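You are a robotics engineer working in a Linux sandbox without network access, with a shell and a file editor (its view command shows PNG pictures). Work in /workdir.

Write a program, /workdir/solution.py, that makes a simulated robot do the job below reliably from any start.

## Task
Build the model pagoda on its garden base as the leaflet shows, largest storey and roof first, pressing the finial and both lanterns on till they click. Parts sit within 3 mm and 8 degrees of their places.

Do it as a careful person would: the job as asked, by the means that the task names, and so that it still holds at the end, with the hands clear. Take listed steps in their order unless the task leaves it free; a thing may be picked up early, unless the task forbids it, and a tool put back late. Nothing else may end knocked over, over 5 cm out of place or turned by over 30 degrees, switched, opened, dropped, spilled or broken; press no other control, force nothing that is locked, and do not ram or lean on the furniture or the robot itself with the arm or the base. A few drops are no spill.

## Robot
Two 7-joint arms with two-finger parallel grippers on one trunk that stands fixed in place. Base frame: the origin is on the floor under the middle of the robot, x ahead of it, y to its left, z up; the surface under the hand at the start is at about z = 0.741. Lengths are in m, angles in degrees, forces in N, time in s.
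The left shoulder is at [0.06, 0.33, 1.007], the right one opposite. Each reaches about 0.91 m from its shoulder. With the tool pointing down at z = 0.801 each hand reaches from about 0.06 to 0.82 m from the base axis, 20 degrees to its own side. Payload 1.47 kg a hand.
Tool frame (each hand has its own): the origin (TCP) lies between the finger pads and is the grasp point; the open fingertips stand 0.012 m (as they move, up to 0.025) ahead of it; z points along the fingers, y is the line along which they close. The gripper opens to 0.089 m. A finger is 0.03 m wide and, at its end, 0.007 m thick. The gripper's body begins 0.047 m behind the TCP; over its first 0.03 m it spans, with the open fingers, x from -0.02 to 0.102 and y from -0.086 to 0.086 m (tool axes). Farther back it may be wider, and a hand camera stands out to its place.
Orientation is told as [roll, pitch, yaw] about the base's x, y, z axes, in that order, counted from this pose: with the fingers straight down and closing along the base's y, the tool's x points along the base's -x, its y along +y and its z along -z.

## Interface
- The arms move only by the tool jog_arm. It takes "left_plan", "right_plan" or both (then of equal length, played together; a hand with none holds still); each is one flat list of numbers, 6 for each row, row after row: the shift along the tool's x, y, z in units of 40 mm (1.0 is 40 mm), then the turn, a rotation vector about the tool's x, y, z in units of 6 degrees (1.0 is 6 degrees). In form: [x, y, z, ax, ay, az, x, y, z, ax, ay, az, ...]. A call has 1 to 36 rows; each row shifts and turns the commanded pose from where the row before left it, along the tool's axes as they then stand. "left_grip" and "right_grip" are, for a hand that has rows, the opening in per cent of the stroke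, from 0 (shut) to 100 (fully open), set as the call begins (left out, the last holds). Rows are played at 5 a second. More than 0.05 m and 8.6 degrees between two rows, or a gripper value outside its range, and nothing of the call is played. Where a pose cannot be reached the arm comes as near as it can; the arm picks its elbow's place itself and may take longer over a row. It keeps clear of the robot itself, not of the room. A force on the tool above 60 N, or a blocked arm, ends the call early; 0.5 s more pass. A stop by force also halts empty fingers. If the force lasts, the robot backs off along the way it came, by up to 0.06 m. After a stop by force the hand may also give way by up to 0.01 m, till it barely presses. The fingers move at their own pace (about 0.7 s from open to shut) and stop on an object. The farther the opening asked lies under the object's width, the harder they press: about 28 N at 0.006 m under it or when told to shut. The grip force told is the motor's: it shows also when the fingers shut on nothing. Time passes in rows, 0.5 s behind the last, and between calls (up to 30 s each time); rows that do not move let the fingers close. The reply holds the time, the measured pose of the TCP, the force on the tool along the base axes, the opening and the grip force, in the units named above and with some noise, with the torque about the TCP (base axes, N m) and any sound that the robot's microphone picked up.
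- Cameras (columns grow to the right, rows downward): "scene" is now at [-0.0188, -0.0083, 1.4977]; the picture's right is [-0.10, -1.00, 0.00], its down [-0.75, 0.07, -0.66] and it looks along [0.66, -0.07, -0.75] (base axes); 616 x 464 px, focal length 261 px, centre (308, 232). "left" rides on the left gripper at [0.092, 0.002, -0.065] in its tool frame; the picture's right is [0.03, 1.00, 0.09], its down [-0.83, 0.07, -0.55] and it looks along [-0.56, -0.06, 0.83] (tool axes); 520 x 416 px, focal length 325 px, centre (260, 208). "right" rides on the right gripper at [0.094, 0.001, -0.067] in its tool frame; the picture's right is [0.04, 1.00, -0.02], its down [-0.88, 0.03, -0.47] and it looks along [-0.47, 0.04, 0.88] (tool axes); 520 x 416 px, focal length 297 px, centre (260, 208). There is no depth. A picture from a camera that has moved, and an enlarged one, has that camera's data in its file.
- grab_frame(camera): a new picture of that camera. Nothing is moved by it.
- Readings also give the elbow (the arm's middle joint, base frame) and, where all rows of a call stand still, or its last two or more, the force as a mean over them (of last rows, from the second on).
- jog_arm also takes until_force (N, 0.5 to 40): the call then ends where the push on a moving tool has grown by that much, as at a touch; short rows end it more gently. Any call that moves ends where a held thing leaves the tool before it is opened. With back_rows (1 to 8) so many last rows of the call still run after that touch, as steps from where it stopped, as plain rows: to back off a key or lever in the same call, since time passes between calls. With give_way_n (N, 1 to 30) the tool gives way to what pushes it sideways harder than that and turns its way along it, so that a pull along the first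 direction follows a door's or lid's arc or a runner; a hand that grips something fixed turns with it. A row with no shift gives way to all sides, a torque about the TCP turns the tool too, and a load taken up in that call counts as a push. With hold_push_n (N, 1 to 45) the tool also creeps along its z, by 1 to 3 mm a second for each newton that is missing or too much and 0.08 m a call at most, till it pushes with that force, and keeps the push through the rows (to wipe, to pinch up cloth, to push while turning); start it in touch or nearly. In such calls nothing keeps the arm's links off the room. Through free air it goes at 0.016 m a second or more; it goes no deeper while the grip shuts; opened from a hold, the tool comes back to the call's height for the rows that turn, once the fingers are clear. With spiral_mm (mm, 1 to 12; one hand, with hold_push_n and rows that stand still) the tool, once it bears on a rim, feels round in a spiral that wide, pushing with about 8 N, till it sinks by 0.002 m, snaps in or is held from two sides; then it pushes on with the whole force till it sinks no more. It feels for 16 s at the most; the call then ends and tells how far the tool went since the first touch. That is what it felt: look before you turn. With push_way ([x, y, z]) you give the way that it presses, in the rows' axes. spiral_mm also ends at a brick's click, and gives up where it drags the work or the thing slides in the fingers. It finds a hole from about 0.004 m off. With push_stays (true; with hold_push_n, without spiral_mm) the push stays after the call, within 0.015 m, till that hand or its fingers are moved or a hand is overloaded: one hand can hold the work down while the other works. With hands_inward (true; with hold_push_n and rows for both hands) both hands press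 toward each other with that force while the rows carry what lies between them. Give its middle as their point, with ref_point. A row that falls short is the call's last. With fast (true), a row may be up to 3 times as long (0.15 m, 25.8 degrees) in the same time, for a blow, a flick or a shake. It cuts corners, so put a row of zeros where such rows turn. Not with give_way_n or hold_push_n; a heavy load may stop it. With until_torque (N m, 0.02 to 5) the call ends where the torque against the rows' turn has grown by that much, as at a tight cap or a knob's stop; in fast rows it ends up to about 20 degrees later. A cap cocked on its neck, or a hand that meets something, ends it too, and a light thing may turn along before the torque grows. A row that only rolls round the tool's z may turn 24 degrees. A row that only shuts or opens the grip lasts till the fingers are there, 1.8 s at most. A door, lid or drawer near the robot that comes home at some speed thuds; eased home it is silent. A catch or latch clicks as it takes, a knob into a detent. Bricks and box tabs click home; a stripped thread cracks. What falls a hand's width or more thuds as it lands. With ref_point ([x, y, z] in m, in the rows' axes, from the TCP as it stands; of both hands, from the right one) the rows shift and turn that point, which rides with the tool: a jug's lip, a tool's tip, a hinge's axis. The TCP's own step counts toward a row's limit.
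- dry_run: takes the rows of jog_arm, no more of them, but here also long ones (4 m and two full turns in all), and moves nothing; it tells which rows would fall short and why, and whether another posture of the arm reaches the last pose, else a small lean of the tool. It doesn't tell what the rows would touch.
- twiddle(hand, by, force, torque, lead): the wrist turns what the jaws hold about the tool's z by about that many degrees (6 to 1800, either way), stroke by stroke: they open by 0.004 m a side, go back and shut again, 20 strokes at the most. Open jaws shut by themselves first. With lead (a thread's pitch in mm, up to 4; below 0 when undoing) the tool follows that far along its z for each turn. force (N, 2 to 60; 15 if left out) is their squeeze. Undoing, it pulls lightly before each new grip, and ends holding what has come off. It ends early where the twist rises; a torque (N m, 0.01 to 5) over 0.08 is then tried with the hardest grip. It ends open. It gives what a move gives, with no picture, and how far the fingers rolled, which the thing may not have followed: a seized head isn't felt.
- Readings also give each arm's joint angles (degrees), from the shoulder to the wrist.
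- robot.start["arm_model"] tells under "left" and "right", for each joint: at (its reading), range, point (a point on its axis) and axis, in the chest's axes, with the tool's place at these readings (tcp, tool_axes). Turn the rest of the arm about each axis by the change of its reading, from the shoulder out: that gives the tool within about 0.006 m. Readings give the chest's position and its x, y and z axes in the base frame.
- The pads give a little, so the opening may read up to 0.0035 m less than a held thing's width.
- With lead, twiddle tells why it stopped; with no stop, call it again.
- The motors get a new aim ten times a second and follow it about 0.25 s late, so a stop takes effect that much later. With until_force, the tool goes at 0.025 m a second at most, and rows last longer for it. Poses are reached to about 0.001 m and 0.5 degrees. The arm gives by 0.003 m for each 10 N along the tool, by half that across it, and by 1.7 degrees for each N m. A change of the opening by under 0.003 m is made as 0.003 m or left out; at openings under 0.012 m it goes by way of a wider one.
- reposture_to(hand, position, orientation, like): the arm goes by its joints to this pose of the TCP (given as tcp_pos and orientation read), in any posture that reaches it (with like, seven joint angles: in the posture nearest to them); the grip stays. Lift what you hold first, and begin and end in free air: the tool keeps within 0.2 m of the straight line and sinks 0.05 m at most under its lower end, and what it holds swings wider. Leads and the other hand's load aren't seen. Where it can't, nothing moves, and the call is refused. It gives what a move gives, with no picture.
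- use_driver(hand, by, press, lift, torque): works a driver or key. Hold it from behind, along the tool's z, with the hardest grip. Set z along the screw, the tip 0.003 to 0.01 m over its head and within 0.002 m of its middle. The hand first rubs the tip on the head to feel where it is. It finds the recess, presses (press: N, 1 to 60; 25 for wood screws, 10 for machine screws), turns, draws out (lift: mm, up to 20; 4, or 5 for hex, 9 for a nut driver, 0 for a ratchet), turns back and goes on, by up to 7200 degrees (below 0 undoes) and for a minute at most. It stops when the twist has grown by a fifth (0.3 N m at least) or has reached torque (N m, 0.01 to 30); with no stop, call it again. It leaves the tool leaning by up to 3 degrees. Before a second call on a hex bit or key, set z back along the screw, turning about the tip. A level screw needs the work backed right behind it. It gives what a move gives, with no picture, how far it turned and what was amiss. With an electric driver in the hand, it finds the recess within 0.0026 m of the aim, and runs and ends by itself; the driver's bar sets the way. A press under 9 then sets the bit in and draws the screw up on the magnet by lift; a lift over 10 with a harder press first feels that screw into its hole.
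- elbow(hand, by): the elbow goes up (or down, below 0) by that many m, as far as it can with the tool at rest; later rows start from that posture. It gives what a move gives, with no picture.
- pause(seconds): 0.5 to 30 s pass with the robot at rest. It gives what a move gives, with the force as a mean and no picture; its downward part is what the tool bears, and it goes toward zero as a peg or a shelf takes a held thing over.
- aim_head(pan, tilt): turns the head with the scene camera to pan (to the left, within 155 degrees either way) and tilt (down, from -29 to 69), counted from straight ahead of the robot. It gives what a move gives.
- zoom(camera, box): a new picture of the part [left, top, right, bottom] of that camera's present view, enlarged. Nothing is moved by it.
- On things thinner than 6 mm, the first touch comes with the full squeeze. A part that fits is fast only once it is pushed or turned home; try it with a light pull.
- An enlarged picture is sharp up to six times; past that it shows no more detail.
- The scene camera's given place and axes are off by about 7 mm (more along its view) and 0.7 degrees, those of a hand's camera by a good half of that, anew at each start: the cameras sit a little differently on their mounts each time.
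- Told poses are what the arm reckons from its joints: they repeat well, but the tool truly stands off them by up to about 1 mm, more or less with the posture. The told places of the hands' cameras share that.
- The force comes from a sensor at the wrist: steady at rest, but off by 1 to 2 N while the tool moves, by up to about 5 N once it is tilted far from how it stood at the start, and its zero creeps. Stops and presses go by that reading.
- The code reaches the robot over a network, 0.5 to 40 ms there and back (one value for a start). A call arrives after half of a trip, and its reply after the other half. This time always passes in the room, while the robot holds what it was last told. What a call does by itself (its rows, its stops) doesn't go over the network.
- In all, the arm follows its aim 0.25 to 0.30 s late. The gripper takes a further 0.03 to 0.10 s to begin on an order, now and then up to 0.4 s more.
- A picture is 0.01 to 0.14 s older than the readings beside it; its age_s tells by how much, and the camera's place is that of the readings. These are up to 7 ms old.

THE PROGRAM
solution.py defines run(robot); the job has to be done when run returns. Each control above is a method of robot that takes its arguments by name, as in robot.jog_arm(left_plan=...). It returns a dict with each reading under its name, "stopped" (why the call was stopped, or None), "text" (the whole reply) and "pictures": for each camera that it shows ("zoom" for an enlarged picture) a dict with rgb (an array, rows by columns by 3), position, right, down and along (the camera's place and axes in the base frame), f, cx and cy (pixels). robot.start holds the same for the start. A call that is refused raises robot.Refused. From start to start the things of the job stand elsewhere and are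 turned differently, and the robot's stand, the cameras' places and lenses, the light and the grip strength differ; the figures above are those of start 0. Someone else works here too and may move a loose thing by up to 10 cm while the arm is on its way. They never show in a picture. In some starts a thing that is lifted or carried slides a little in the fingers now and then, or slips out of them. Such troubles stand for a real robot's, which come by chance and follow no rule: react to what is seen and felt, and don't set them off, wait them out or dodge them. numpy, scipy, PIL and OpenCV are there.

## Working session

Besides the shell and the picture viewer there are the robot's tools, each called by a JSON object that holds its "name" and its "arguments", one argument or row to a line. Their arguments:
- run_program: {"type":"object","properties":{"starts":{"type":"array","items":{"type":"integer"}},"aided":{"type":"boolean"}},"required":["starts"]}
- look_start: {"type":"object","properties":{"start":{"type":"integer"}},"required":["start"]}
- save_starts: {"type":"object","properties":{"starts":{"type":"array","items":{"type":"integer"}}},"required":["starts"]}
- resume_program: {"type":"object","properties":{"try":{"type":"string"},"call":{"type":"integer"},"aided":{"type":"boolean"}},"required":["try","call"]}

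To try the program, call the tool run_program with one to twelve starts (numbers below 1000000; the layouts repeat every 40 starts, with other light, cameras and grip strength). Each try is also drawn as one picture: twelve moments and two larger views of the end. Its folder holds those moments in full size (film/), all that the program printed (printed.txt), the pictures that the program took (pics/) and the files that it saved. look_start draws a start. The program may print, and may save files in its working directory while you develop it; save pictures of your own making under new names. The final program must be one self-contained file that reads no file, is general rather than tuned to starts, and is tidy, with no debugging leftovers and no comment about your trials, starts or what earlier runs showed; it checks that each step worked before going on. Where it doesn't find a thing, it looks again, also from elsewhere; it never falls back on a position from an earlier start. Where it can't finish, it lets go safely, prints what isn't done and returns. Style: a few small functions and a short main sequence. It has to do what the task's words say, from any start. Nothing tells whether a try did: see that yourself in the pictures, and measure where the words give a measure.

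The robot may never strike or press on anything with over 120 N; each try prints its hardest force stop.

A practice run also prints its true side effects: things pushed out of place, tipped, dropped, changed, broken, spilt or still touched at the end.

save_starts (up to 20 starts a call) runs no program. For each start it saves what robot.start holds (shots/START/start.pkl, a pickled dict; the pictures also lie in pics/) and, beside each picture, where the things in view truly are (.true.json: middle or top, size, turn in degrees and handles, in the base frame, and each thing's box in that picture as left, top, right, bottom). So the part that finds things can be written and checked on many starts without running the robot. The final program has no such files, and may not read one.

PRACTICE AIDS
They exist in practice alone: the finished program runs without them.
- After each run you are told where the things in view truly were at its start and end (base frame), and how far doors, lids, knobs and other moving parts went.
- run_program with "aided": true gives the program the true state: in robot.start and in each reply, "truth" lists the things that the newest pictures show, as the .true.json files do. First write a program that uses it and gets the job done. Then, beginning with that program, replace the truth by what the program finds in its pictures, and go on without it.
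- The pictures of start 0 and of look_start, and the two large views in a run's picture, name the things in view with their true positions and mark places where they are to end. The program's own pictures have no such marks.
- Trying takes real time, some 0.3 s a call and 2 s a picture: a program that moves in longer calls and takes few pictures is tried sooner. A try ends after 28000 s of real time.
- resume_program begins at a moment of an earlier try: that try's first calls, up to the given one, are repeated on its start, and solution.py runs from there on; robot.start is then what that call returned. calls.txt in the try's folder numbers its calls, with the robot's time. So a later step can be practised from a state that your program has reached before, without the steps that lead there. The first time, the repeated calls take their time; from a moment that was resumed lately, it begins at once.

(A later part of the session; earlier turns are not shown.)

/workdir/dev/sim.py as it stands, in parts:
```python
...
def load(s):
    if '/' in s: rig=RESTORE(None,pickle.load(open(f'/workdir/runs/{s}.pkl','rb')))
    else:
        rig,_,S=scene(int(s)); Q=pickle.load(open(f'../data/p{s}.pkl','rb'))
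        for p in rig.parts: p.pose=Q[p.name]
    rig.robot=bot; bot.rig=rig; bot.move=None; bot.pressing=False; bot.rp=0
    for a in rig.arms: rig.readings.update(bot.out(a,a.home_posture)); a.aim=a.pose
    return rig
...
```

{"name": "run_program", "arguments": {
  "starts": [164,173,176,177,178,179,180,181,182,183,184,185]
}}

```text
start 164: the program ran to its end; ended at 1698 s after 1202 calls; force stops 0; side effects: none; picture: runs/057_start164/film.png
truly, at the start (base frame, m): pagoda storey middle [0.567, -0.214, 0.767], turned -166.0 degrees; pagoda roof middle [0.706, 0.127, 0.758], turned 92.0 degrees; pagoda storey middle [0.563, -0.123, 0.764], turned -14.0 degrees; pagoda roof middle [0.702, 0.255, 0.758], turned -88.0 degrees; pagoda storey middle [0.584, -0.39, 0.764], turned 150.0 degrees; pagoda roof middle [0.577, 0.299, 0.758], turned 84.0 degrees; pagoda storey middle [0.581, -0.315, 0.764], turned -22.0 degrees; pagoda roof middle [0.737, 0.358, 0.759], turned -105.0 degrees; pagoda storey middle [0.652, -0.15, 0.764], turned 153.0 degrees; pagoda roof middle [0.571, 0.171, 0.758], turned -124.0 degrees; heart pillar middle [0.731, -0.398, 0.88], turned -140.0 degrees; spire block middle [0.649, -0.202, 0.754], turned -65.0 degrees; ringed spire middle [0.675, -0.377, 0.767], turned -31.0 degrees; stone stair middle [0.757, -0.235, 0.755], turned -78.0 degrees; spire finial middle [0.757, -0.382, 0.755], turned 17.0 degrees; stone lantern middle [0.714, -0.214, 0.767], turned 173.0 degrees
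truly, at the end (base frame, m): pagoda roof middle [0.687, -0.009, 0.816], turned 91.0 degrees; pagoda roof middle [0.687, -0.009, 0.853], turned -89.0 degrees; pagoda roof middle [0.687, -0.009, 0.89], turned 91.0 degrees; pagoda storey middle [0.687, -0.009, 0.908], turned 1.0 degrees; pagoda roof middle [0.687, -0.009, 0.928], turned -89.0 degrees; pagoda storey middle [0.687, -0.009, 0.945], turned -179.0 degrees; pagoda roof middle [0.687, -0.008, 0.965], turned -180.0 degrees; spire block middle [0.687, -0.008, 0.972], turned -91.0 degrees; ringed spire middle [0.687, -0.008, 0.997], turned -3.0 degrees; stone stair middle [0.639, -0.009, 0.764], turned -89.0 degrees; spire finial middle [0.687, -0.008, 1.031], turned -112.0 degrees; stone lantern middle [0.603, 0.038, 0.78], turned -172.0 degrees; stone lantern middle [0.605, -0.058, 0.78], turned -172.0 degrees; washers drawer middle [0.657, -0.713, 1.084], slid to 0.0 (shut 0.0, open 0.095); cells drawer middle [0.657, -0.713, 1.143], slid to 0.0 (shut 0.0, open 0.095); bunch of keys middle [0.554, 0.56, 0.744], turned -25.0 degrees
truly, parts that move: washers drawer slides from 0 (shut) to 95 (open) mm: 0 at the start, 0 to 0 on the way, 0 at the end; cells drawer slides from 0 (shut) to 95 (open) mm: 0 at the start, 0 to 0 on the way, 0 at the end; calculator equals button slides from 0 (shut) to 2 (open) mm: -0 at the start, -0 to -0 on the way, -0 at the end; calculator zero button slides from 0 (shut) to 2 (open) mm: -0 at the start, -0 to -0 on the way, -0 at the end; right pencil drawer slides from 0 (shut) to 300 (open) mm: 0 at the start, 0 to 0 on the way, 0 at the end; calculator clear button slides from 0 (shut) to 2 (open) mm: -0 at the start, -0 to -0 on the way, -0 at the end; wind-up radio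 crank turns from 0 (shut) to 360 (open) degrees: -0 at the start, -0 to -0 on the way, -0 at the end; wind-up radio mode switch slides from 0 (shut) to 16 (open) mm: 0 at the start, 0 to 0 on the way, 0 at the end

start 173: the program ran to its end; ended at 1954 s after 1403 calls; force stops 0; side effects: none; picture: runs/057_start173/film.png
truly, at the start (base frame, m): pagoda storey middle [0.475, -0.326, 0.771], turned 101.0 degrees; pagoda roof middle [0.664, 0.12, 0.762], turned 180.0 degrees; pagoda storey middle [0.518, -0.231, 0.768], turned 11.0 degrees; pagoda roof middle [0.655, 0.003, 0.762], turned 175.0 degrees; pagoda storey middle [0.474, -0.457, 0.768], turned 164.0 degrees; pagoda roof middle [0.547, 0.072, 0.762], turned 82.0 degrees; pagoda storey middle [0.483, -0.395, 0.768], turned 97.0 degrees; pagoda roof middle [0.555, 0.179, 0.762], turned 74.0 degrees; pagoda storey middle [0.576, -0.246, 0.768], turned 8.0 degrees; pagoda roof middle [0.688, 0.264, 0.762], turned 30.0 degrees; heart pillar middle [0.611, -0.505, 0.881], turned -15.0 degrees; spire block middle [0.553, -0.288, 0.758], turned 65.0 degrees; ringed spire middle [0.539, -0.46, 0.771], turned 27.0 degrees; stone stair middle [0.663, -0.302, 0.759], turned 71.0 degrees; spire finial middle [0.551, -0.498, 0.759], turned -122.0 degrees; stone lantern middle [0.609, -0.336, 0.771], turned 26.0 degrees
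truly, at the end (base frame, m): pagoda roof middle [0.617, -0.124, 0.818], turned 174.0 degrees; pagoda roof middle [0.617, -0.125, 0.855], turned 174.0 degrees; pagoda roof middle [0.617, -0.125, 0.891], turned -6.0 degrees; pagoda roof middle [0.617, -0.125, 0.927], turned -6.0 degrees; pagoda storey middle [0.617, -0.125, 0.944], turned -6.0 degrees; pagoda roof middle [0.617, -0.124, 0.964], turned -6.0 degrees; spire block middle [0.617, -0.125, 0.971], turned -95.0 degrees; ringed spire middle [0.617, -0.125, 0.995], turned 138.0 degrees; stone stair middle [0.572, -0.119, 0.768], turned -96.0 degrees; spire finial middle [0.617, -0.124, 1.027], turned -143.0 degrees; stone lantern middle [0.543, -0.069, 0.784], turned 62.0 degrees; stone lantern middle [0.533, -0.162, 0.784], turned 155.0 degrees; bunch of keys middle [0.584, 0.475, 0.748], turned 2.0 degrees; wind-up radio crank middle [0.71, 0.377, 0.844], turned to -0.0 degrees (shut 0.0, open 360.0); washers drawer middle [0.497, -0.82, 1.088], slid to 0.0 (shut 0.0, open 0.095); cells drawer middle [0.497, -0.82, 1.147], slid to 0.0 (shut 0.0, open 0.095)
truly, parts that move: wind-up radio crank turns from 0 (shut) to 360 (open) degrees: -0 at the start, -0 to -0 on the way, -0 at the end; calculator clear button slides from 0 (shut) to 2 (open) mm: -0 at the start, -0 to -0 on the way, -0 at the end; calculator zero button slides from 0 (shut) to 2 (open) mm: -0 at the start, -0 to -0 on the way, -0 at the end; wind-up radio mode switch slides from 0 (shut) to 16 (open) mm: 0 at the start, 0 to 0 on the way, 0 at the end; calculator plus button slides from 0 (shut) to 2 (open) mm: -0 at the start, -0 to -0 on the way, -0 at the end; spares drawer slides from 0 (shut) to 95 (open) mm: 0 at the start, 0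 to 0 on the way, 0 at the end; washers drawer slides from 0 (shut) to 95 (open) mm: 0 at the start, 0 to 0 on the way, 0 at the end; cells drawer slides from 0 (shut) to 95 (open) mm: 0 at the start, 0 to 0 on the way, 0 at the end

start 176: the program ran to its end; ended at 1988 s after 1506 calls; force stops 0; side effects: none; picture: runs/057_start176/film.png
truly, at the start (base frame, m): pagoda storey middle [0.592, -0.313, 0.769], turned -152.0 degrees; pagoda roof middle [0.767, 0.133, 0.76], turned 92.0 degrees; pagoda storey middle [0.588, -0.461, 0.766], turned 158.0 degrees; pagoda roof middle [0.656, 0.199, 0.76], turned 77.0 degrees; pagoda storey middle [0.589, -0.243, 0.766], turned -144.0 degrees; pagoda roof middle [0.76, 0.013, 0.76], turned 12.0 degrees; pagoda storey middle [0.569, -0.384, 0.766], turned -173.0 degrees; pagoda roof middle [0.802, 0.245, 0.76], turned 107.0 degrees; pagoda storey middle [0.648, -0.239, 0.766], turned -77.0 degrees; pagoda roof middle [0.624, 0.077, 0.76], turned -48.0 degrees; heart pillar middle [0.723, -0.508, 0.882], turned 156.0 degrees; spire block middle [0.672, -0.334, 0.755], turned 33.0 degrees; ringed spire middle [0.65, -0.496, 0.769], turned 98.0 degrees; stone stair middle [0.722, -0.223, 0.756], turned -80.0 degrees; spire finial middle [0.728, -0.461, 0.756], turned 27.0 degrees; stone lantern middle [0.715, -0.345, 0.768], turned -170.0 degrees
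truly, at the end (base frame, m): pagoda roof middle [0.723, -0.119, 0.817], turned 85.0 degrees; pagoda roof middle [0.723, -0.118, 0.854], turned 85.0 degrees; pagoda roof middle [0.724, -0.118, 0.891], turned -5.0 degrees; pagoda roof middle [0.725, -0.117, 0.929], turned 85.0 degrees; pagoda storey middle [0.725, -0.118, 0.946], turned -95.0 degrees; pagoda roof middle [0.725, -0.117, 0.966], turned -95.0 degrees; spire block middle [0.725, -0.118, 0.973], turned -5.0 degrees; ringed spire middle [0.725, -0.118, 0.998], turned 138.0 degrees; stone stair middle [0.676, -0.114, 0.766], turned -95.0 degrees; spire finial middle [0.725, -0.118, 1.032], turned -146.0 degrees; stone lantern middle [0.646, -0.063, 0.782], turned -157.0 degrees; stone lantern middle [0.637, -0.158, 0.782], turned -90.0 degrees
truly, parts that move: right pencil drawer slides from 0 (shut) to 300 (open) mm: 39.2 at the start, 39.2 to 39.2 on the way, 39.2 at the end; wind-up radio crank turns from 0 (shut) to 360 (open) degrees: -0 at the start, -0 to -0 on the way, -0 at the end; left pencil drawer slides from 0 (shut) to 300 (open) mm: 49 at the start, 49 to 49 on the way, 49 at the end; wind-up radio mode switch slides from 0 (shut) to 16 (open) mm: 0 at the start, 0 to 0 on the way, 0 at the end; calculator equals button slides from 0 (shut) to 2 (open) mm: -0 at the start, -0 to -0 on the way, -0 at the end; calculator zero button slides from 0 (shut) to 2 (open) mm: -0 at the start, -0 to -0 on the way, -0 at the end; calculator plus button slides from 0 (shut) to 2 (open) mm: -0 at the start, -0 to -0 on the way, -0 at the end; top desk drawer slides from 0 (shut) to 364 (open) mm: 56.2 at the start, 56.2 to 56.2 on the way, 56.2 at the end

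start 177: the program ran to its end; ended at 1647 s after 1268 calls; force stops 0; side effects: none; picture: runs/057_start177/film.png
truly, at the start (base frame, m): pagoda storey middle [0.49, -0.325, 0.761], turned -9.0 degrees; pagoda roof middle [0.569, 0.227, 0.751], turned 85.0 degrees; pagoda storey middle [0.508, -0.198, 0.757], turned -6.0 degrees; pagoda roof middle [0.659, 0.048, 0.751], turned 80.0 degrees; pagoda storey middle [0.508, -0.465, 0.757], turned 94.0 degrees; pagoda roof middle [0.683, 0.164, 0.751], turned -29.0 degrees; pagoda storey middle [0.48, -0.392, 0.757], turned 125.0 degrees; pagoda roof middle [0.563, 0.115, 0.751], turned 88.0 degrees; pagoda storey middle [0.59, -0.216, 0.757], turned 116.0 degrees; pagoda roof middle [0.743, 0.305, 0.751], turned -75.0 degrees; heart pillar middle [0.634, -0.499, 0.874], turned -121.0 degrees; spire block middle [0.571, -0.319, 0.747], turned -115.0 degrees; ringed spire middle [0.452, -0.422, 0.761], turned -135.0 degrees; stone stair middle [0.642, -0.408, 0.748], turned 108.0 degrees; spire finial middle [0.605, -0.466, 0.748], turned -28.0 degrees; stone lantern middle [0.619, -0.319, 0.751], turned 124.0 degrees
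truly, at the end (base frame, m): pagoda roof middle [0.64, -0.106, 0.809], turned 83.0 degrees; pagoda roof middle [0.641, -0.107, 0.847], turned 84.0 degrees; pagoda roof middle [0.641, -0.107, 0.885], turned -6.0 degrees; pagoda roof middle [0.641, -0.106, 0.922], turned 84.0 degrees; pagoda storey middle [0.641, -0.106, 0.939], turned 174.0 degrees; pagoda roof middle [0.642, -0.106, 0.96], turned 174.0 degrees; spire block middle [0.642, -0.107, 0.967], turned -96.0 degrees; ringed spire middle [0.642, -0.107, 0.992], turned -119.0 degrees; stone stair middle [0.593, -0.101, 0.758], turned -96.0 degrees; spire finial middle [0.642, -0.106, 1.026], turned -129.0 degrees; stone lantern middle [0.564, -0.049, 0.774], turned -132.0 degrees; stone lantern middle [0.553, -0.145, 0.774], turned -131.0 degrees
truly, parts that move: calculator zero button slides from 0 (shut) to 2 (open) mm: -0 at the start, -0 to -0 on the way, -0 at the end; calculator equals button slides from 0 (shut) to 2 (open) mm: -0 at the start, -0 to -0 on the way, -0 at the end; left pencil drawer slides from 0 (shut) to 300 (open) mm: 0 at the start, 0 to 0 on the way, 0 at the end; calculator plus button slides from 0 (shut) to 2 (open) mm: -0 at the start, -0 to -0 on the way, -0 at the end; calculator clear button slides from 0 (shut) to 2 (open) mm: -0 at the start, -0 to -0 on the way, -0 at the end; wind-up radio crank turns from 0 (shut) to 360 (open) degrees: -0 at the start, -0 to -0 on the way, -0 at the end; corks drawer slides from 0 (shut) to 95 (open) mm: 0 at the start, 0 to 0 on the way, 0 at the end; washers drawer slides from 0 (shut) to 95 (open) mm: 0 at the start, 0 to 0 on the way, 0 at the end

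start 178: the program ran to its end; ended at 1849 s after 1280 calls; force stops 0; side effects: none; picture: runs/057_start178/film.png
truly, at the start (base frame, m): pagoda storey middle [0.541, -0.128, 0.764], turned 42.0 degrees; pagoda roof middle [0.646, 0.357, 0.755], turned -165.0 degrees; pagoda storey middle [0.621, -0.359, 0.758], turned 43.0 degrees; pagoda roof middle [0.521, 0.299, 0.755], turned 4.0 degrees; pagoda storey middle [0.546, -0.057, 0.761], turned 173.0 degrees; pagoda roof middle [0.516, 0.424, 0.755], turned 169.0 degrees; pagoda storey middle [0.575, -0.184, 0.761], turned 65.0 degrees; pagoda roof middle [0.666, 0.246, 0.755], turned -75.0 degrees; pagoda storey middle [0.602, -0.058, 0.761], turned -86.0 degrees; pagoda roof middle [0.656, 0.499, 0.755], turned -10.0 degrees; heart pillar middle [0.713, -0.271, 0.88], turned -54.0 degrees; spire block middle [0.635, -0.099, 0.75], turned -173.0 degrees; ringed spire middle [0.525, -0.231, 0.764], turned 46.0 degrees; stone stair middle [0.689, -0.151, 0.751], turned -152.0 degrees; spire finial middle [0.717, -0.242, 0.751], turned -41.0 degrees; stone lantern middle [0.697, -0.107, 0.763], turned -113.0 degrees
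truly, at the end (base frame, m): pagoda roof middle [0.646, 0.094, 0.814], turned -175.0 degrees; pagoda roof middle [0.647, 0.095, 0.852], turned 4.0 degrees; pagoda roof middle [0.647, 0.094, 0.89], turned -176.0 degrees; pagoda roof middle [0.647, 0.094, 0.929], turned -86.0 degrees; pagoda storey middle [0.647, 0.095, 0.946], turned -86.0 degrees; pagoda roof middle [0.647, 0.095, 0.967], turned 4.0 degrees; spire block middle [0.647, 0.095, 0.974], turned -176.0 degrees; ringed spire middle [0.647, 0.095, 1.0], turned 84.0 degrees; stone stair middle [0.598, 0.092, 0.761], turned -86.0 degrees; spire finial middle [0.647, 0.095, 1.034], turned 67.0 degrees; stone lantern middle [0.559, 0.138, 0.777], turned -77.0 degrees; stone lantern middle [0.567, 0.039, 0.777], turned -169.0 degrees; washers drawer middle [0.657, -0.61, 1.08], slid to 0.0 (shut 0.0, open 0.095); cells drawer middle [0.657, -0.61, 1.139], slid to 0.0 (shut 0.0, open 0.095); spares drawer middle [0.657, -0.61, 1.021], slid to 0.0 (shut 0.0, open 0.095)
truly, parts that move: washers drawer slides from 0 (shut) to 95 (open) mm: 0 at the start, 0 to 0 on the way, 0 at the end; corks drawer slides from 0 (shut) to 95 (open) mm: 0 at the start, 0 to 0 on the way, 0 at the end; spares drawer slides from 0 (shut) to 95 (open) mm: 0 at the start, 0 to 0 on the way, 0 at the end; cells drawer slides from 0 (shut) to 95 (open) mm: 0 at the start, 0 to 0 on the way, 0 at the end

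start 179: the program ran to its end; ended at 1442 s after 1084 calls; force stops 0; side effects: none; picture: runs/057_start179/film.png
truly, at the start (base frame, m): pagoda storey middle [0.577, -0.261, 0.763], turned -45.0 degrees; pagoda roof middle [0.657, 0.209, 0.753], turned 96.0 degrees; pagoda storey middle [0.553, -0.191, 0.759], turned 95.0 degrees; pagoda roof middle [0.537, 0.271, 0.753], turned 6.0 degrees; pagoda storey middle [0.601, -0.469, 0.759], turned 65.0 degrees; pagoda roof middle [0.556, 0.13, 0.753], turned 18.0 degrees; pagoda storey middle [0.583, -0.327, 0.759], turned 1.0 degrees; pagoda roof middle [0.685, 0.085, 0.753], turned 4.0 degrees; pagoda storey middle [0.632, -0.155, 0.759], turned 108.0 degrees; pagoda roof middle [0.676, 0.343, 0.753], turned -132.0 degrees; heart pillar middle [0.727, -0.459, 0.876], turned -126.0 degrees; spire block middle [0.652, -0.226, 0.749], turned 164.0 degrees; ringed spire middle [0.579, -0.387, 0.763], turned -31.0 degrees; stone stair middle [0.751, -0.237, 0.75], turned -50.0 degrees; spire finial middle [0.685, -0.421, 0.75], turned 166.0 degrees; stone lantern middle [0.71, -0.281, 0.762], turned -12.0 degrees
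truly, at the end (base frame, m): pagoda roof middle [0.675, -0.045, 0.811], turned 94.0 degrees; pagoda roof middle [0.675, -0.045, 0.849], turned 4.0 degrees; pagoda roof middle [0.675, -0.045, 0.887], turned 4.0 degrees; pagoda storey middle [0.676, -0.045, 0.904], turned 4.0 degrees; pagoda roof middle [0.676, -0.045, 0.924], turned 4.0 degrees; pagoda storey middle [0.676, -0.045, 0.941], turned 94.0 degrees; pagoda roof middle [0.676, -0.045, 0.961], turned -86.0 degrees; spire block middle [0.676, -0.045, 0.969], turned -176.0 degrees; ringed spire middle [0.676, -0.045, 0.994], turned -8.0 degrees; stone stair middle [0.627, -0.049, 0.76], turned -86.0 degrees; spire finial middle [0.676, -0.045, 1.028], turned -175.0 degrees; stone lantern middle [0.589, -0.004, 0.776], turned 25.0 degrees; stone lantern middle [0.596, -0.1, 0.776], turned -123.0 degrees; wind-up radio crank middle [0.674, 0.5, 0.834], turned to -0.0 degrees (shut 0.0, open 360.0); bunch of keys middle [0.542, 0.529, 0.739], turned -14.0 degrees
truly, parts that move: left pencil drawer slides from 0 (shut) to 300 (open) mm: 0 at the start, 0 to 0 on the way, 0 at the end; wind-up radio crank turns from 0 (shut) to 360 (open) degrees: -0 at the start, -0 to -0 on the way, -0 at the end; calculator equals button slides from 0 (shut) to 2 (open) mm: -0 at the start, -0 to -0 on the way, -0 at the end; calculator clear button slides from 0 (shut) to 2 (open) mm: -0 at the start, -0 to -0 on the way, -0 at the end; calculator plus button slides from 0 (shut) to 2 (open) mm: -0 at the start, -0 to -0 on the way, -0 at the end; wind-up radio mode switch slides from 0 (shut) to 16 (open) mm: 0 at the start, 0 to 0 on the way, 0 at the end; corks drawer slides from 0 (shut) to 95 (open) mm: 0 at the start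, 0 to 0 on the way, 0 at the end; washers drawer slides from 0 (shut) to 95 (open) mm: 0 at the start, 0 to 0 on the way, 0 at the end

start 180: the program ran to its end; ended at 1450 s after 1035 calls; force stops 0; side effects: none; picture: runs/057_start180/film.png
truly, at the start (base frame, m): pagoda storey middle [0.469, -0.456, 0.764], turned 45.0 degrees; pagoda roof middle [0.486, 0.218, 0.755], turned 84.0 degrees; pagoda storey middle [0.459, -0.322, 0.761], turned -173.0 degrees; pagoda roof middle [0.482, 0.107, 0.755], turned 175.0 degrees; pagoda storey middle [0.456, -0.236, 0.761], turned -152.0 degrees; pagoda roof middle [0.593, 0.141, 0.755], turned 176.0 degrees; pagoda storey middle [0.448, -0.38, 0.761], turned -84.0 degrees; pagoda roof middle [0.593, 0.023, 0.755], turned 79.0 degrees; pagoda storey middle [0.565, -0.216, 0.761], turned -47.0 degrees; pagoda roof middle [0.645, 0.303, 0.755], turned 163.0 degrees; heart pillar middle [0.606, -0.489, 0.874], turned 40.0 degrees; spire block middle [0.526, -0.311, 0.751], turned -2.0 degrees; ringed spire middle [0.671, -0.094, 0.756], turned 70.0 degrees; stone stair middle [0.617, -0.558, 0.744], turned -80.0 degrees; spire finial middle [0.523, -0.411, 0.757], turned 105.0 degrees; stone lantern middle [0.616, -0.308, 0.763], turned 2.0 degrees
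truly, at the end (base frame, m): pagoda roof middle [0.581, -0.108, 0.811], turned 89.0 degrees; pagoda roof middle [0.58, -0.108, 0.847], turned 89.0 degrees; pagoda roof middle [0.58, -0.108, 0.884], turned 179.0 degrees; pagoda storey middle [0.58, -0.108, 0.901], turned -91.0 degrees; pagoda roof middle [0.58, -0.108, 0.92], turned 89.0 degrees; pagoda storey middle [0.58, -0.108, 0.937], turned -1.0 degrees; pagoda roof middle [0.58, -0.108, 0.957], turned -91.0 degrees; heart pillar middle [0.58, -0.108, 0.887], turned 100.0 degrees; spire block middle [0.58, -0.108, 0.964], turned 0.0 degrees; ringed spire middle [0.58, -0.108, 0.988], turned 106.0 degrees; stone stair middle [0.534, -0.107, 0.761], turned -91.0 degrees; spire finial middle [0.58, -0.108, 1.021], turned 149.0 degrees; stone lantern middle [0.501, -0.059, 0.777], turned 35.0 degrees; stone lantern middle [0.499, -0.153, 0.777], turned 154.0 degrees; wind-up radio crank middle [0.624, 0.433, 0.836], turned to -0.0 degrees (shut 0.0, open 360.0); bunch of keys middle [0.478, 0.455, 0.741], turned 26.0 degrees
truly, parts that move: wind-up radio crank turns from 0 (shut) to 360 (open) degrees: -0 at the start, -0 to -0 on the way, -0 at the end

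start 181: the program ran to its end; ended at 1510 s after 1118 calls; force stops 0; side effects: none; picture: runs/057_start181/film.png
truly, at the start (base frame, m): pagoda storey middle [0.532, -0.164, 0.763], turned 51.0 degrees; pagoda roof middle [0.517, 0.246, 0.753], turned 95.0 degrees; pagoda storey middle [0.569, -0.336, 0.759], turned -14.0 degrees; pagoda roof middle [0.635, 0.323, 0.753], turned -94.0 degrees; pagoda storey middle [0.515, -0.091, 0.759], turned -7.0 degrees; pagoda roof middle [0.508, 0.391, 0.753], turned -93.0 degrees; pagoda storey middle [0.555, -0.233, 0.759], turned -64.0 degrees; pagoda roof middle [0.639, 0.195, 0.753], turned 148.0 degrees; pagoda storey middle [0.586, -0.068, 0.759], turned 172.0 degrees; pagoda roof middle [0.627, 0.428, 0.753], turned -11.0 degrees; heart pillar middle [0.705, -0.335, 0.877], turned -170.0 degrees; spire block middle [0.617, -0.126, 0.749], turned -24.0 degrees; ringed spire middle [0.524, -0.284, 0.763], turned 103.0 degrees; stone stair middle [0.63, -0.264, 0.75], turned 8.0 degrees; spire finial middle [0.644, -0.34, 0.75], turned -52.0 degrees; stone lantern middle [0.692, -0.188, 0.762], turned -101.0 degrees
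truly, at the end (base frame, m): pagoda roof middle [0.638, 0.055, 0.812], turned 94.0 degrees; pagoda roof middle [0.639, 0.055, 0.85], turned -86.0 degrees; pagoda roof middle [0.64, 0.056, 0.887], turned -86.0 degrees; pagoda roof middle [0.64, 0.055, 0.925], turned -176.0 degrees; pagoda storey middle [0.64, 0.055, 0.943], turned -86.0 degrees; pagoda roof middle [0.64, 0.055, 0.963], turned 4.0 degrees; spire block middle [0.641, 0.055, 0.97], turned 5.0 degrees; ringed spire middle [0.641, 0.055, 0.995], turned 131.0 degrees; stone stair middle [0.591, 0.052, 0.76], turned -86.0 degrees; spire finial middle [0.641, 0.055, 1.029], turned -133.0 degrees; stone lantern middle [0.56, 0.001, 0.776], turned -86.0 degrees; stone lantern middle [0.553, 0.098, 0.776], turned -169.0 degrees; washers drawer middle [0.646, -0.65, 1.079], slid to 0.0 (shut 0.0, open 0.095); cells drawer middle [0.646, -0.65, 1.138], slid to 0.0 (shut 0.0, open 0.095); spares drawer middle [0.646, -0.65, 1.02], slid to 0.0 (shut 0.0, open 0.095); wind-up radio crank middle [0.631, 0.555, 0.834], turned to -0.0 degrees (shut 0.0, open 360.0)
truly, parts that move: washers drawer slides from 0 (shut) to 95 (open) mm: 0 at the start, 0 to 0 on the way, 0 at the end; right pencil drawer slides from 0 (shut) to 300 (open) mm: 33.7 at the start, 33.7 to 33.7 on the way, 33.7 at the end; calculator clear button slides from 0 (shut) to 2 (open) mm: -0 at the start, -0 to -0 on the way, -0 at the end; wind-up radio crank turns from 0 (shut) to 360 (open) degrees: -0 at the start, -0 to -0 on the way, -0 at the end; calculator zero button slides from 0 (shut) to 2 (open) mm: -0 at the start, -0 to -0 on the way, -0 at the end; spares drawer slides from 0 (shut) to 95 (open) mm: 0 at the start, 0 to 0 on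 the way, 0 at the end; fuses drawer slides from 0 (shut) to 95 (open) mm: 0 at the start, 0 to 0 on the way, 0 at the end; cells drawer slides from 0 (shut) to 95 (open) mm: 0 at the start, 0 to 0 on the way, 0 at the end

start 182: the program ran to its end; ended at 1616 s after 1243 calls; force stops 0; side effects: none; picture: runs/057_start182/film.png
truly, at the start (base frame, m): pagoda storey middle [0.529, -0.184, 0.762], turned -141.0 degrees; pagoda roof middle [0.509, 0.363, 0.752], turned 99.0 degrees; pagoda storey middle [0.541, -0.354, 0.758], turned 43.0 degrees; pagoda roof middle [0.635, 0.297, 0.752], turned -170.0 degrees; pagoda storey middle [0.537, -0.101, 0.758], turned -40.0 degrees; pagoda roof middle [0.649, 0.177, 0.752], turned 72.0 degrees; pagoda storey middle [0.543, -0.278, 0.758], turned 95.0 degrees; pagoda roof middle [0.506, 0.222, 0.752], turned -4.0 degrees; pagoda storey middle [0.613, -0.099, 0.758], turned 108.0 degrees; pagoda roof middle [0.614, 0.445, 0.752], turned -114.0 degrees; heart pillar middle [0.695, -0.373, 0.878], turned -87.0 degrees; spire block middle [0.613, -0.194, 0.748], turned 21.0 degrees; ringed spire middle [0.727, -0.395, 0.762], turned -15.0 degrees; stone stair middle [0.687, -0.246, 0.749], turned -151.0 degrees; spire finial middle [0.69, -0.426, 0.741], turned -141.0 degrees; stone lantern middle [0.697, -0.205, 0.761], turned -116.0 degrees
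truly, at the end (base frame, m): pagoda roof middle [0.635, 0.027, 0.812], turned 94.0 degrees; pagoda roof middle [0.635, 0.027, 0.85], turned -176.0 degrees; pagoda roof middle [0.635, 0.026, 0.889], turned 94.0 degrees; pagoda roof middle [0.635, 0.026, 0.928], turned 4.0 degrees; pagoda storey middle [0.635, 0.026, 0.945], turned -176.0 degrees; pagoda roof middle [0.636, 0.026, 0.966], turned 4.0 degrees; spire block middle [0.636, 0.027, 0.974], turned 4.0 degrees; ringed spire middle [0.636, 0.026, 0.999], turned 51.0 degrees; stone stair middle [0.585, 0.024, 0.759], turned -86.0 degrees; spire finial middle [0.636, 0.026, 1.034], turned -174.0 degrees; stone lantern middle [0.547, 0.071, 0.775], turned -84.0 degrees; stone lantern middle [0.553, -0.028, 0.775], turned -122.0 degrees; cells drawer middle [0.629, -0.679, 1.136], slid to 0.0 (shut 0.0, open 0.095); wind-up radio crank middle [0.634, 0.582, 0.833], turned to -0.0 degrees (shut 0.0, open 360.0)
truly, parts that move: cells drawer slides from 0 (shut) to 95 (open) mm: 0 at the start, 0 to 0 on the way, 0 at the end; calculator plus button slides from 0 (shut) to 2 (open) mm: -0 at the start, -0 to -0 on the way, -0 at the end; left pencil drawer slides from 0 (shut) to 300 (open) mm: 0 at the start, 0 to 0 on the way, 0 at the end; calculator clear button slides from 0 (shut) to 2 (open) mm: -0 at the start, -0 to -0 on the way, -0 at the end; wind-up radio crank turns from 0 (shut) to 360 (open) degrees: -0 at the start, -0 to -0 on the way, -0 at the end; calculator zero button slides from 0 (shut) to 2 (open) mm: -0 at the start, -0 to -0 on the way, -0 at the end; calculator equals button slides from 0 (shut) to 2 (open) mm: -0 at the start, -0 to -0 on the way, -0 at the end; right pencil drawer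 slides from 0 (shut) to 300 (open) mm: 0 at the start, 0 to 0 on the way, 0 at the end

start 183: the program ran to its end; ended at 1473 s after 1094 calls; force stops 0; side effects: none; picture: runs/057_start183/film.png
truly, at the start (base frame, m): pagoda storey middle [0.609, -0.175, 0.776], turned 5.0 degrees; pagoda roof middle [0.674, 0.301, 0.767], turned -169.0 degrees; pagoda storey middle [0.642, -0.395, 0.772], turned 2.0 degrees; pagoda roof middle [0.532, 0.347, 0.767], turned -130.0 degrees; pagoda storey middle [0.609, -0.109, 0.773], turned 89.0 degrees; pagoda roof middle [0.68, 0.164, 0.767], turned 7.0 degrees; pagoda storey middle [0.585, -0.236, 0.773], turned 88.0 degrees; pagoda roof middle [0.546, 0.222, 0.767], turned 174.0 degrees; pagoda storey middle [0.667, -0.092, 0.773], turned 132.0 degrees; pagoda roof middle [0.65, 0.447, 0.767], turned -21.0 degrees; heart pillar middle [0.768, -0.342, 0.888], turned -130.0 degrees; spire block middle [0.668, -0.144, 0.763], turned -8.0 degrees; ringed spire middle [0.773, -0.227, 0.776], turned -154.0 degrees; stone stair middle [0.797, -0.394, 0.756], turned -39.0 degrees; spire finial middle [0.694, -0.321, 0.764], turned 165.0 degrees; stone lantern middle [0.751, -0.152, 0.776], turned 104.0 degrees
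truly, at the end (base frame, m): pagoda roof middle [0.688, 0.039, 0.824], turned -174.0 degrees; pagoda roof middle [0.688, 0.039, 0.861], turned -84.0 degrees; pagoda roof middle [0.688, 0.039, 0.898], turned 96.0 degrees; pagoda storey middle [0.688, 0.039, 0.915], turned 96.0 degrees; pagoda roof middle [0.688, 0.039, 0.935], turned -174.0 degrees; pagoda storey middle [0.688, 0.039, 0.952], turned 96.0 degrees; pagoda roof middle [0.688, 0.039, 0.972], turned 96.0 degrees; spire block middle [0.688, 0.039, 0.979], turned 6.0 degrees; ringed spire middle [0.688, 0.039, 1.004], turned -122.0 degrees; stone stair middle [0.642, 0.034, 0.773], turned -84.0 degrees; spire finial middle [0.688, 0.039, 1.037], turned -156.0 degrees; stone lantern middle [0.602, 0.078, 0.789], turned 135.0 degrees; stone lantern middle [0.613, -0.017, 0.789], turned -44.0 degrees; wind-up radio crank middle [0.668, 0.571, 0.849], turned to -0.0 degrees (shut 0.0, open 360.0); washers drawer middle [0.723, -0.665, 1.093], slid to 0.0 (shut 0.0, open 0.095)
truly, parts that move: wind-up radio crank turns from 0 (shut) to 360 (open) degrees: -0 at the start, -0 to -0 on the way, -0 at the end; washers drawer slides from 0 (shut) to 95 (open) mm: 0 at the start, 0 to 0 on the way, 0 at the end

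start 184: the program ran to its end; ended at 1879 s after 1309 calls; force stops 0; side effects: none; picture: runs/057_start184/film.png
truly, at the start (base frame, m): pagoda storey middle [0.547, -0.144, 0.771], turned 3.0 degrees; pagoda roof middle [0.546, 0.367, 0.762], turned -178.0 degrees; pagoda storey middle [0.571, -0.317, 0.767], turned 56.0 degrees; pagoda roof middle [0.667, 0.301, 0.762], turned 15.0 degrees; pagoda storey middle [0.52, -0.072, 0.767], turned -9.0 degrees; pagoda roof middle [0.547, 0.256, 0.762], turned 1.0 degrees; pagoda storey middle [0.53, -0.23, 0.767], turned -59.0 degrees; pagoda roof middle [0.707, 0.423, 0.763], turned -134.0 degrees; pagoda storey middle [0.619, -0.053, 0.767], turned 13.0 degrees; pagoda roof middle [0.667, 0.198, 0.762], turned 17.0 degrees; heart pillar middle [0.678, -0.318, 0.879], turned 21.0 degrees; spire block middle [0.595, -0.139, 0.758], turned 92.0 degrees; ringed spire middle [0.71, -0.385, 0.763], turned 95.0 degrees; stone stair middle [0.628, -0.296, 0.758], turned -177.0 degrees; spire finial middle [0.727, -0.318, 0.751], turned -132.0 degrees; stone lantern middle [0.671, -0.164, 0.77], turned -141.0 degrees
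truly, at the end (base frame, m): pagoda roof middle [0.645, 0.057, 0.817], turned 180.0 degrees; pagoda roof middle [0.646, 0.057, 0.853], turned 0.0 degrees; pagoda roof middle [0.646, 0.057, 0.888], turned 0.0 degrees; pagoda roof middle [0.647, 0.058, 0.924], turned 180.0 degrees; pagoda storey middle [0.647, 0.058, 0.941], turned 90.0 degrees; pagoda roof middle [0.647, 0.058, 0.96], turned 0.0 degrees; spire block middle [0.647, 0.058, 0.967], turned 90.0 degrees; ringed spire middle [0.648, 0.059, 0.991], turned 119.0 degrees; stone stair middle [0.6, 0.057, 0.768], turned -91.0 degrees; spire finial middle [0.648, 0.059, 1.024], turned -141.0 degrees; stone lantern middle [0.567, 0.103, 0.783], turned -140.0 degrees; stone lantern middle [0.567, 0.011, 0.783], turned -85.0 degrees; washers drawer middle [0.597, -0.647, 1.088], slid to 0.0 (shut 0.0, open 0.095); cells drawer middle [0.597, -0.647, 1.147], slid to 0.0 (shut 0.0, open 0.095); fuses drawer middle [0.726, -0.648, 1.088], slid to 0.0 (shut 0.0, open 0.095); coins drawer middle [0.726, -0.648, 1.147], slid to 0.0 (shut 0.0, open 0.095)
truly, parts that move: washers drawer slides from 0 (shut) to 95 (open) mm: 0 at the start, 0 to 0 on the way, 0 at the end; right pencil drawer slides from 0 (shut) to 300 (open) mm: 0 at the start, 0 to 0 on the way, 0 at the end; left pencil drawer slides from 0 (shut) to 300 (open) mm: 0 at the start, 0 to 0 on the way, 0 at the end; wind-up radio crank turns from 0 (shut) to 360 (open) degrees: -0 at the start, -0 to -0 on the way, -0 at the end; calculator clear button slides from 0 (shut) to 2 (open) mm: -0 at the start, -0 to -0 on the way, -0 at the end; calculator equals button slides from 0 (shut) to 2 (open) mm: -0 at the start, -0 to -0 on the way, -0 at the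 end; calculator plus button slides from 0 (shut) to 2 (open) mm: -0 at the start, -0 to -0 on the way, -0 at the end; cells drawer slides from 0 (shut) to 95 (open) mm: 0 at the start, 0 to 0 on the way, 0 at the end

start 185: the program ran to its end; ended at 1602 s after 1214 calls; force stops 0; side effects: none; picture: runs/057_start185/film.png
truly, at the start (base frame, m): pagoda storey middle [0.513, -0.474, 0.774], turned 134.0 degrees; pagoda roof middle [0.684, 0.095, 0.765], turned 85.0 degrees; pagoda storey middle [0.533, -0.335, 0.771], turned 152.0 degrees; pagoda roof middle [0.703, -0.022, 0.765], turned -10.0 degrees; pagoda storey middle [0.531, -0.267, 0.771], turned -97.0 degrees; pagoda roof middle [0.555, 0.18, 0.765], turned 82.0 degrees; pagoda storey middle [0.521, -0.393, 0.771], turned -40.0 degrees; pagoda roof middle [0.544, 0.056, 0.765], turned 130.0 degrees; pagoda storey middle [0.598, -0.272, 0.771], turned -162.0 degrees; pagoda roof middle [0.759, 0.272, 0.763], turned 75.0 degrees; heart pillar middle [0.656, -0.528, 0.884], turned -168.0 degrees; spire block middle [0.613, -0.352, 0.761], turned 50.0 degrees; ringed spire middle [0.736, -0.263, 0.767], turned -180.0 degrees; stone stair middle [0.679, -0.265, 0.762], turned 51.0 degrees; spire finial middle [0.627, -0.531, 0.762], turned -17.0 degrees; stone lantern middle [0.656, -0.363, 0.774], turned -48.0 degrees
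truly, at the end (base frame, m): pagoda roof middle [0.664, -0.149, 0.821], turned 84.0 degrees; pagoda roof middle [0.664, -0.149, 0.857], turned -6.0 degrees; pagoda roof middle [0.665, -0.149, 0.893], turned -6.0 degrees; pagoda storey middle [0.664, -0.149, 0.91], turned -6.0 degrees; pagoda roof middle [0.664, -0.149, 0.929], turned 84.0 degrees; pagoda storey middle [0.665, -0.15, 0.946], turned 174.0 degrees; pagoda roof middle [0.664, -0.149, 0.965], turned -6.0 degrees; spire block middle [0.665, -0.15, 0.972], turned 84.0 degrees; ringed spire middle [0.665, -0.15, 0.996], turned 152.0 degrees; stone stair middle [0.618, -0.144, 0.771], turned -97.0 degrees; spire finial middle [0.665, -0.15, 1.029], turned -74.0 degrees; stone lantern middle [0.591, -0.094, 0.787], turned -28.0 degrees; stone lantern middle [0.58, -0.186, 0.787], turned 25.0 degrees
truly, parts that move: left pencil drawer slides from 0 (shut) to 300 (open) mm: 0 at the start, 0 to 0 on the way, 0 at the end; right pencil drawer slides from 0 (shut) to 300 (open) mm: 50.6 at the start, 50.6 to 50.6 on the way, 50.6 at the end; wind-up radio crank turns from 0 (shut) to 360 (open) degrees: -0 at the start, -0 to -0 on the way, -0 at the end; spares drawer slides from 0 (shut) to 95 (open) mm: 0 at the start, 0 to 0 on the way, 0 at the end; calculator zero button slides from 0 (shut) to 2 (open) mm: -0 at the start, -0 to -0 on the way, -0 at the end; calculator clear button slides from 0 (shut) to 2 (open) mm: -0 at the start, -0 to -0 on the way, -0 at the end; calculator one button slides from 0 (shut) to 2 (open) mm: -0 at the start, -0 to -0 on the way, -0 at the end; calculator plus button slides from 0 (shut) to 2 (open) mm: -0 at the start, -0 to -0 on the way, -0 at the end
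```

```bash
cd /workdir && cat > dev/m57.py <<'E'
import glob,cv2,numpy as np,re,os,json
T={164:"687 -9 816 91;687 -9 853 -89;687 -9 890 91;687 -9 928 -89;687 -8 965 -180;687 -8 972 -91;687 -8 997 0;687 -8 1031 0;639 -9 764 -89;603 38 780 0;605 -58 780 0",
173:"617 -124 818 174;617 -125 855 174;617 -125 891 -6;617 -125 927 -6;617 -124 964 -6;617 -125 971 -95;617 -125 995 0;617 -124 1027 0;572 -119 768 -96;543 -69 784 0;533 -162 784 0",
176:"723 -119 817 85;723 -118 854 85;724 -118 891 -5;725 -117 929 85;725 -117 966 -95;725 -118 973 -5;725 -118 998 0;725 -118 1032 0;676 -114 766 -95;646 -63 782 0;637 -158 782 0",
177:"640 -106 809 83;641 -107 847 84;641 -107 885 -6;641 -106 922 84;642 -106 960 174;642 -107 967 -96;642 -107 992 0;642 -106 1026 0;593 -101 758 -96;564 -49 774 0;553 -145 774 0",
178:"646 94 814 -175;647 95 852 4;647 94 890 -176;647 94 929 -86;647 95 967 4;647 95 974 -176;647 95 1000 0;647 95 1034 0;598 92 761 -86;559 138 777 0;567 39 777 0",
179:"675 -45 811 94;675 -45 849 4;675 -45 887 4;676 -45 924 4;676 -45 961 -86;676 -45 969 -176;676 -45 994 0;676 -45 1028 0;627 -49 760 -86;589 -4 776 0;596 -100 776 0",
180:"581 -108 811 89;580 -108 847 89;580 -108 884 179;580 -108 920 89;580 -108 957 -91;580 -108 964 0;580 -108 988 0;580 -108 1021 0;534 -107 761 -91;501 -59 777 0;499 -153 777 0",
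181:"638 55 812 94;639 55 850 -86;640 56 887 -86;640 55 925 -176;640 55 963 4;641 55 970 5;641 55 995 0;641 55 1029 0;591 52 760 -86;553 98 776 0;560 1 776 0",
182:"635 27 812 94;635 27 850 -176;635 26 889 94;635 26 928 4;636 26 966 4;636 27 974 4;636 26 999 0;636 26 1034 0;585 24 759 -86;547 71 775 0;553 -28 775 0",
183:"688 39 824 -174;688 39 861 -84;688 39 898 96;688 39 935 -174;688 39 972 96;688 39 979 6;688 39 1004 0;688 39 1037 0;642 34 773 -84;602 78 789 0;613 -17 789 0",
184:"645 57 817 180;646 57 853 0;646 57 888 0;647 58 924 180;647 58 960 0;647 58 967 90;648 59 991 0;648 59 1024 0;600 57 768 -91;567 103 783 0;567 11 783 0",
185:"664 -149 821 84;664 -149 857 -6;665 -149 893 -6;664 -149 929 84;664 -149 965 -6;665 -150 972 84;665 -150 996 0;665 -150 1029 0;618 -144 771 -97;591 -94 787 0;580 -186 787 0"}
ims=[]
for s,t in T.items():
    A=np.array([r.split() for r in t.split(';')],float); L,R=A[9,:2],A[10,:2]
    k=(A[6,2]-A[8,2])/231.3; y=(L-R)/np.linalg.norm(L-R); x=np.array([y[1],-y[0]]); c=(L+R)/2+x*81.5*k; yaw=np.degrees(np.arctan2(x[1],x[0]))
    c3=(c+A[8,:2]+x*47.3*k+A[0,:2])/3
    print(s,'scale %.3f'%k,'off(lanterns) %.1f off(lant+stair+roof1) %.1f'%tuple(np.linalg.norm(A[:8,:2]-q,axis=1).max() for q in (c,c3)),'stair %.1f'%np.linalg.norm(A[8,:2]-c+x*47.3*k),'yaw %.1f'%np.abs((A[[0,1,2,3,4,5,8],3]-yaw+45)%90-45).max(),'z',np.round(np.r_[A[0,2]-A[9,2],np.diff(A[:8,2]),A[9,2]-A[8,2]]/k,1))
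    P=sorted(glob.glob(f'runs/057_start{s}/pics/*.png'),key=lambda p:int(os.path.basename(p).split('_')[0])); S=[p for p in P if 'scene' in p]
    J=json.load(open(S[-1][:-4]+'.json')); d=A[2,:3]/1000+(0,0,.01)-J['position']; u,v=(int(J[c_]+J['f']*(d@J[a])/(d@J['along'])) for c_,a in (('cx','right'),('cy','down')))
    im=cv2.resize(cv2.imread(S[-1])[v-55:v+55,u-28:u+28],None,fx=3.5,fy=3.5,interpolation=cv2.INTER_CUBIC); cv2.putText(im,str(s),(5,20),0,.7,(0,255,255),2); ims.append(im)
    print('    head looks',[os.path.basename(p).split('_')[0] for p in S],repr(open(f'runs/057_start{s}/printed.txt').read()))
cv2.imwrite('pics/end057.png',np.vstack([np.hstack(ims[:6]),np.hstack(ims[6:])]))
E
python3 dev/m57.py
```

```text
164 scale 1.007 off(lanterns) 1.2 off(lant+stair+roof1) 0.7 stair 0.6 yaw 2.2 z [35.7 36.7 36.7 37.7 36.7  6.9 24.8 33.8 15.9]
    head looks ['000', '009', '117', '1046', '1256'] ''
173 scale 0.981 off(lanterns) 1.1 off(lant+stair+roof1) 1.1 stair 0.6 yaw 1.1 z [34.6 37.7 36.7 36.7 37.7  7.1 24.5 32.6 16.3]
    head looks ['000', '009', '105', '316', '550', '914', '1102', '1222', '1354', '1457'] ''
176 scale 1.003 off(lanterns) 2.4 off(lant+stair+roof1) 2.5 stair 0.4 yaw 0.4 z [34.9 36.9 36.9 37.9 36.9  7.  24.9 33.9 16. ]
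    head looks ['000', '010', '136', '1014', '1108', '1202', '1298', '1565'] ''
177 scale 1.012 off(lanterns) 1.7 off(lant+stair+roof1) 1.8 stair 0.1 yaw 0.5 z [34.6 37.6 37.6 36.6 37.6  6.9 24.7 33.6 15.8]
    head looks ['000', '010', '118', '770', '1054', '1160', '1323'] ''
178 scale 1.033 off(lanterns) 1.6 off(lant+stair+roof1) 1.2 stair 0.7 yaw 0.6 z [35.8 36.8 36.8 37.7 36.8  6.8 25.2 32.9 15.5]
    head looks ['000', '009', '117', '1336'] ''
179 scale 1.012 off(lanterns) 1.6 off(lant+stair+roof1) 1.3 stair 0.5 yaw 0.2 z [34.6 37.6 37.6 36.6 36.6  7.9 24.7 33.6 15.8]
    head looks ['000', '010', '117', '1008', '1138'] ''
180 scale 0.981 off(lanterns) 1.1 off(lant+stair+roof1) 0.6 stair 0.5 yaw 1.2 z [34.6 36.7 37.7 36.7 37.7  7.1 24.5 33.6 16.3]
    head looks ['000', '010', '099', '1086'] ''
181 scale 1.016 off(lanterns) 2.0 off(lant+stair+roof1) 2.3 stair 0.2 yaw 0.9 z [35.4 37.4 36.4 37.4 37.4  6.9 24.6 33.5 15.7]
    head looks ['000', '010', '119', '1173'] ''
182 scale 1.038 off(lanterns) 1.7 off(lant+stair+roof1) 1.8 stair 0.5 yaw 0.5 z [35.7 36.6 37.6 37.6 36.6  7.7 24.1 33.7 15.4]
    head looks ['000', '010', '118', '579', '643', '1258', '1298'] ''
183 scale 0.999 off(lanterns) 0.9 off(lant+stair+roof1) 0.6 stair 0.7 yaw 0.6 z [35. 37. 37. 37. 37.  7. 25. 33. 16.]
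    head looks ['000', '010', '118', '1147'] ''
184 scale 0.964 off(lanterns) 3.1 off(lant+stair+roof1) 3.3 stair 0.0 yaw 1.0 z [35.3 37.3 36.3 37.3 37.3  7.3 24.9 34.2 15.6]
    head looks ['000', '010', '113', '750', '1365'] ''
185 scale 0.973 off(lanterns) 1.0 off(lant+stair+roof1) 1.3 stair 0.5 yaw 0.8 z [35.  37.  37.  37.  37.   7.2 24.7 33.9 16.4]
    head looks ['000', '010', '121', '602', '1195', '1267'] ''
```

View /workdir/pics/end057.png

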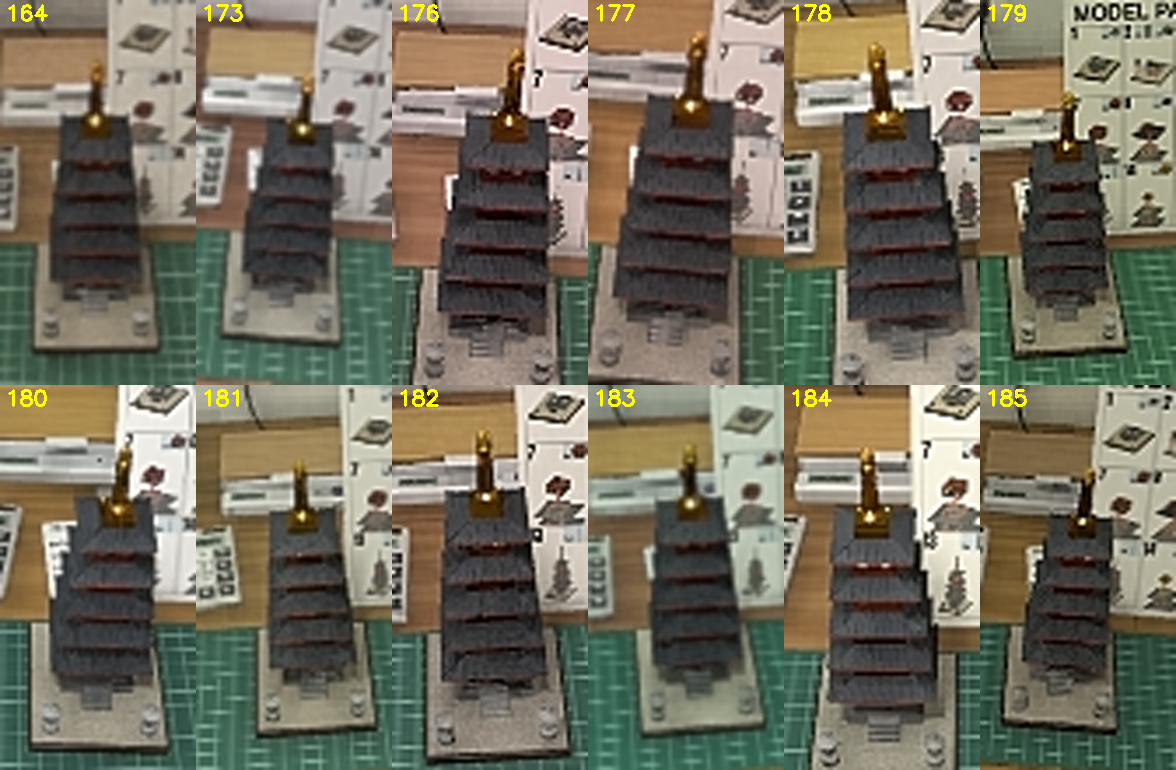

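```bash
cd /workdir && cat > dev/m57b.py <<'E'
import glob,cv2,numpy as np,os
num=lambda p:int(os.path.basename(p).split('_')[0]); tiles=[]
for s in range(176,186):
    P=sorted(glob.glob(f'runs/057_start{s}/pics/*.png'),key=num); G=[]
    for p in P:
        if 'zoom' in p: G[-1].append(p)
        else: G.append([p])
    H=[i for i,g in enumerate(G) if 'scene' in g[0]][3:-1]
    for i in H:
        j=i-3
        while len(G[j])>=5 or len(G[j-1])>=5 and len(G[j-2])>=5: j-=1
        print(s,num(G[i][0]),'search views',i-3-j)
        row=[]
        for g,k in ((G[j-1],1),(G[j],1),(G[i-2],0)):
            p=g[min(k,len(g)-1)]; im=cv2.resize(cv2.imread(p),(230,184),interpolation=cv2.INTER_AREA); cv2.putText(im,f'{s}:{num(p)}',(3,16),0,.55,(0,255,255),2); row.append(im)
        tiles.append(np.hstack(row+[np.full((184,14,3),255,np.uint8)]))
tiles+=[tiles[0]*0]*(len(tiles)%2)
cv2.imwrite('pics/mis057.png',np.vstack([np.hstack(tiles[k:k+2]) for k in range(0,len(tiles),2)]))
E
python3 dev/m57b.py; cmp solution.py runs/057_start185/solution.py && echo "solution.py is the version that was run"; grep -n "DBG\|SNAP\|MARK\|open(\|truth\|pickle" solution.py; grep -c "print(" solution.py
```

```text
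176 1014 search views 10
176 1108 search views 13
176 1202 search views 13
176 1298 search views 13
177 770 search views 4
177 1054 search views 4
177 1160 search views 4
179 1008 search views 0
182 579 search views 4
182 643 search views 4
182 1258 search views 0
184 750 search views 4
185 602 search views 0
185 1195 search views 4
solution.py is the version that was run
1
```

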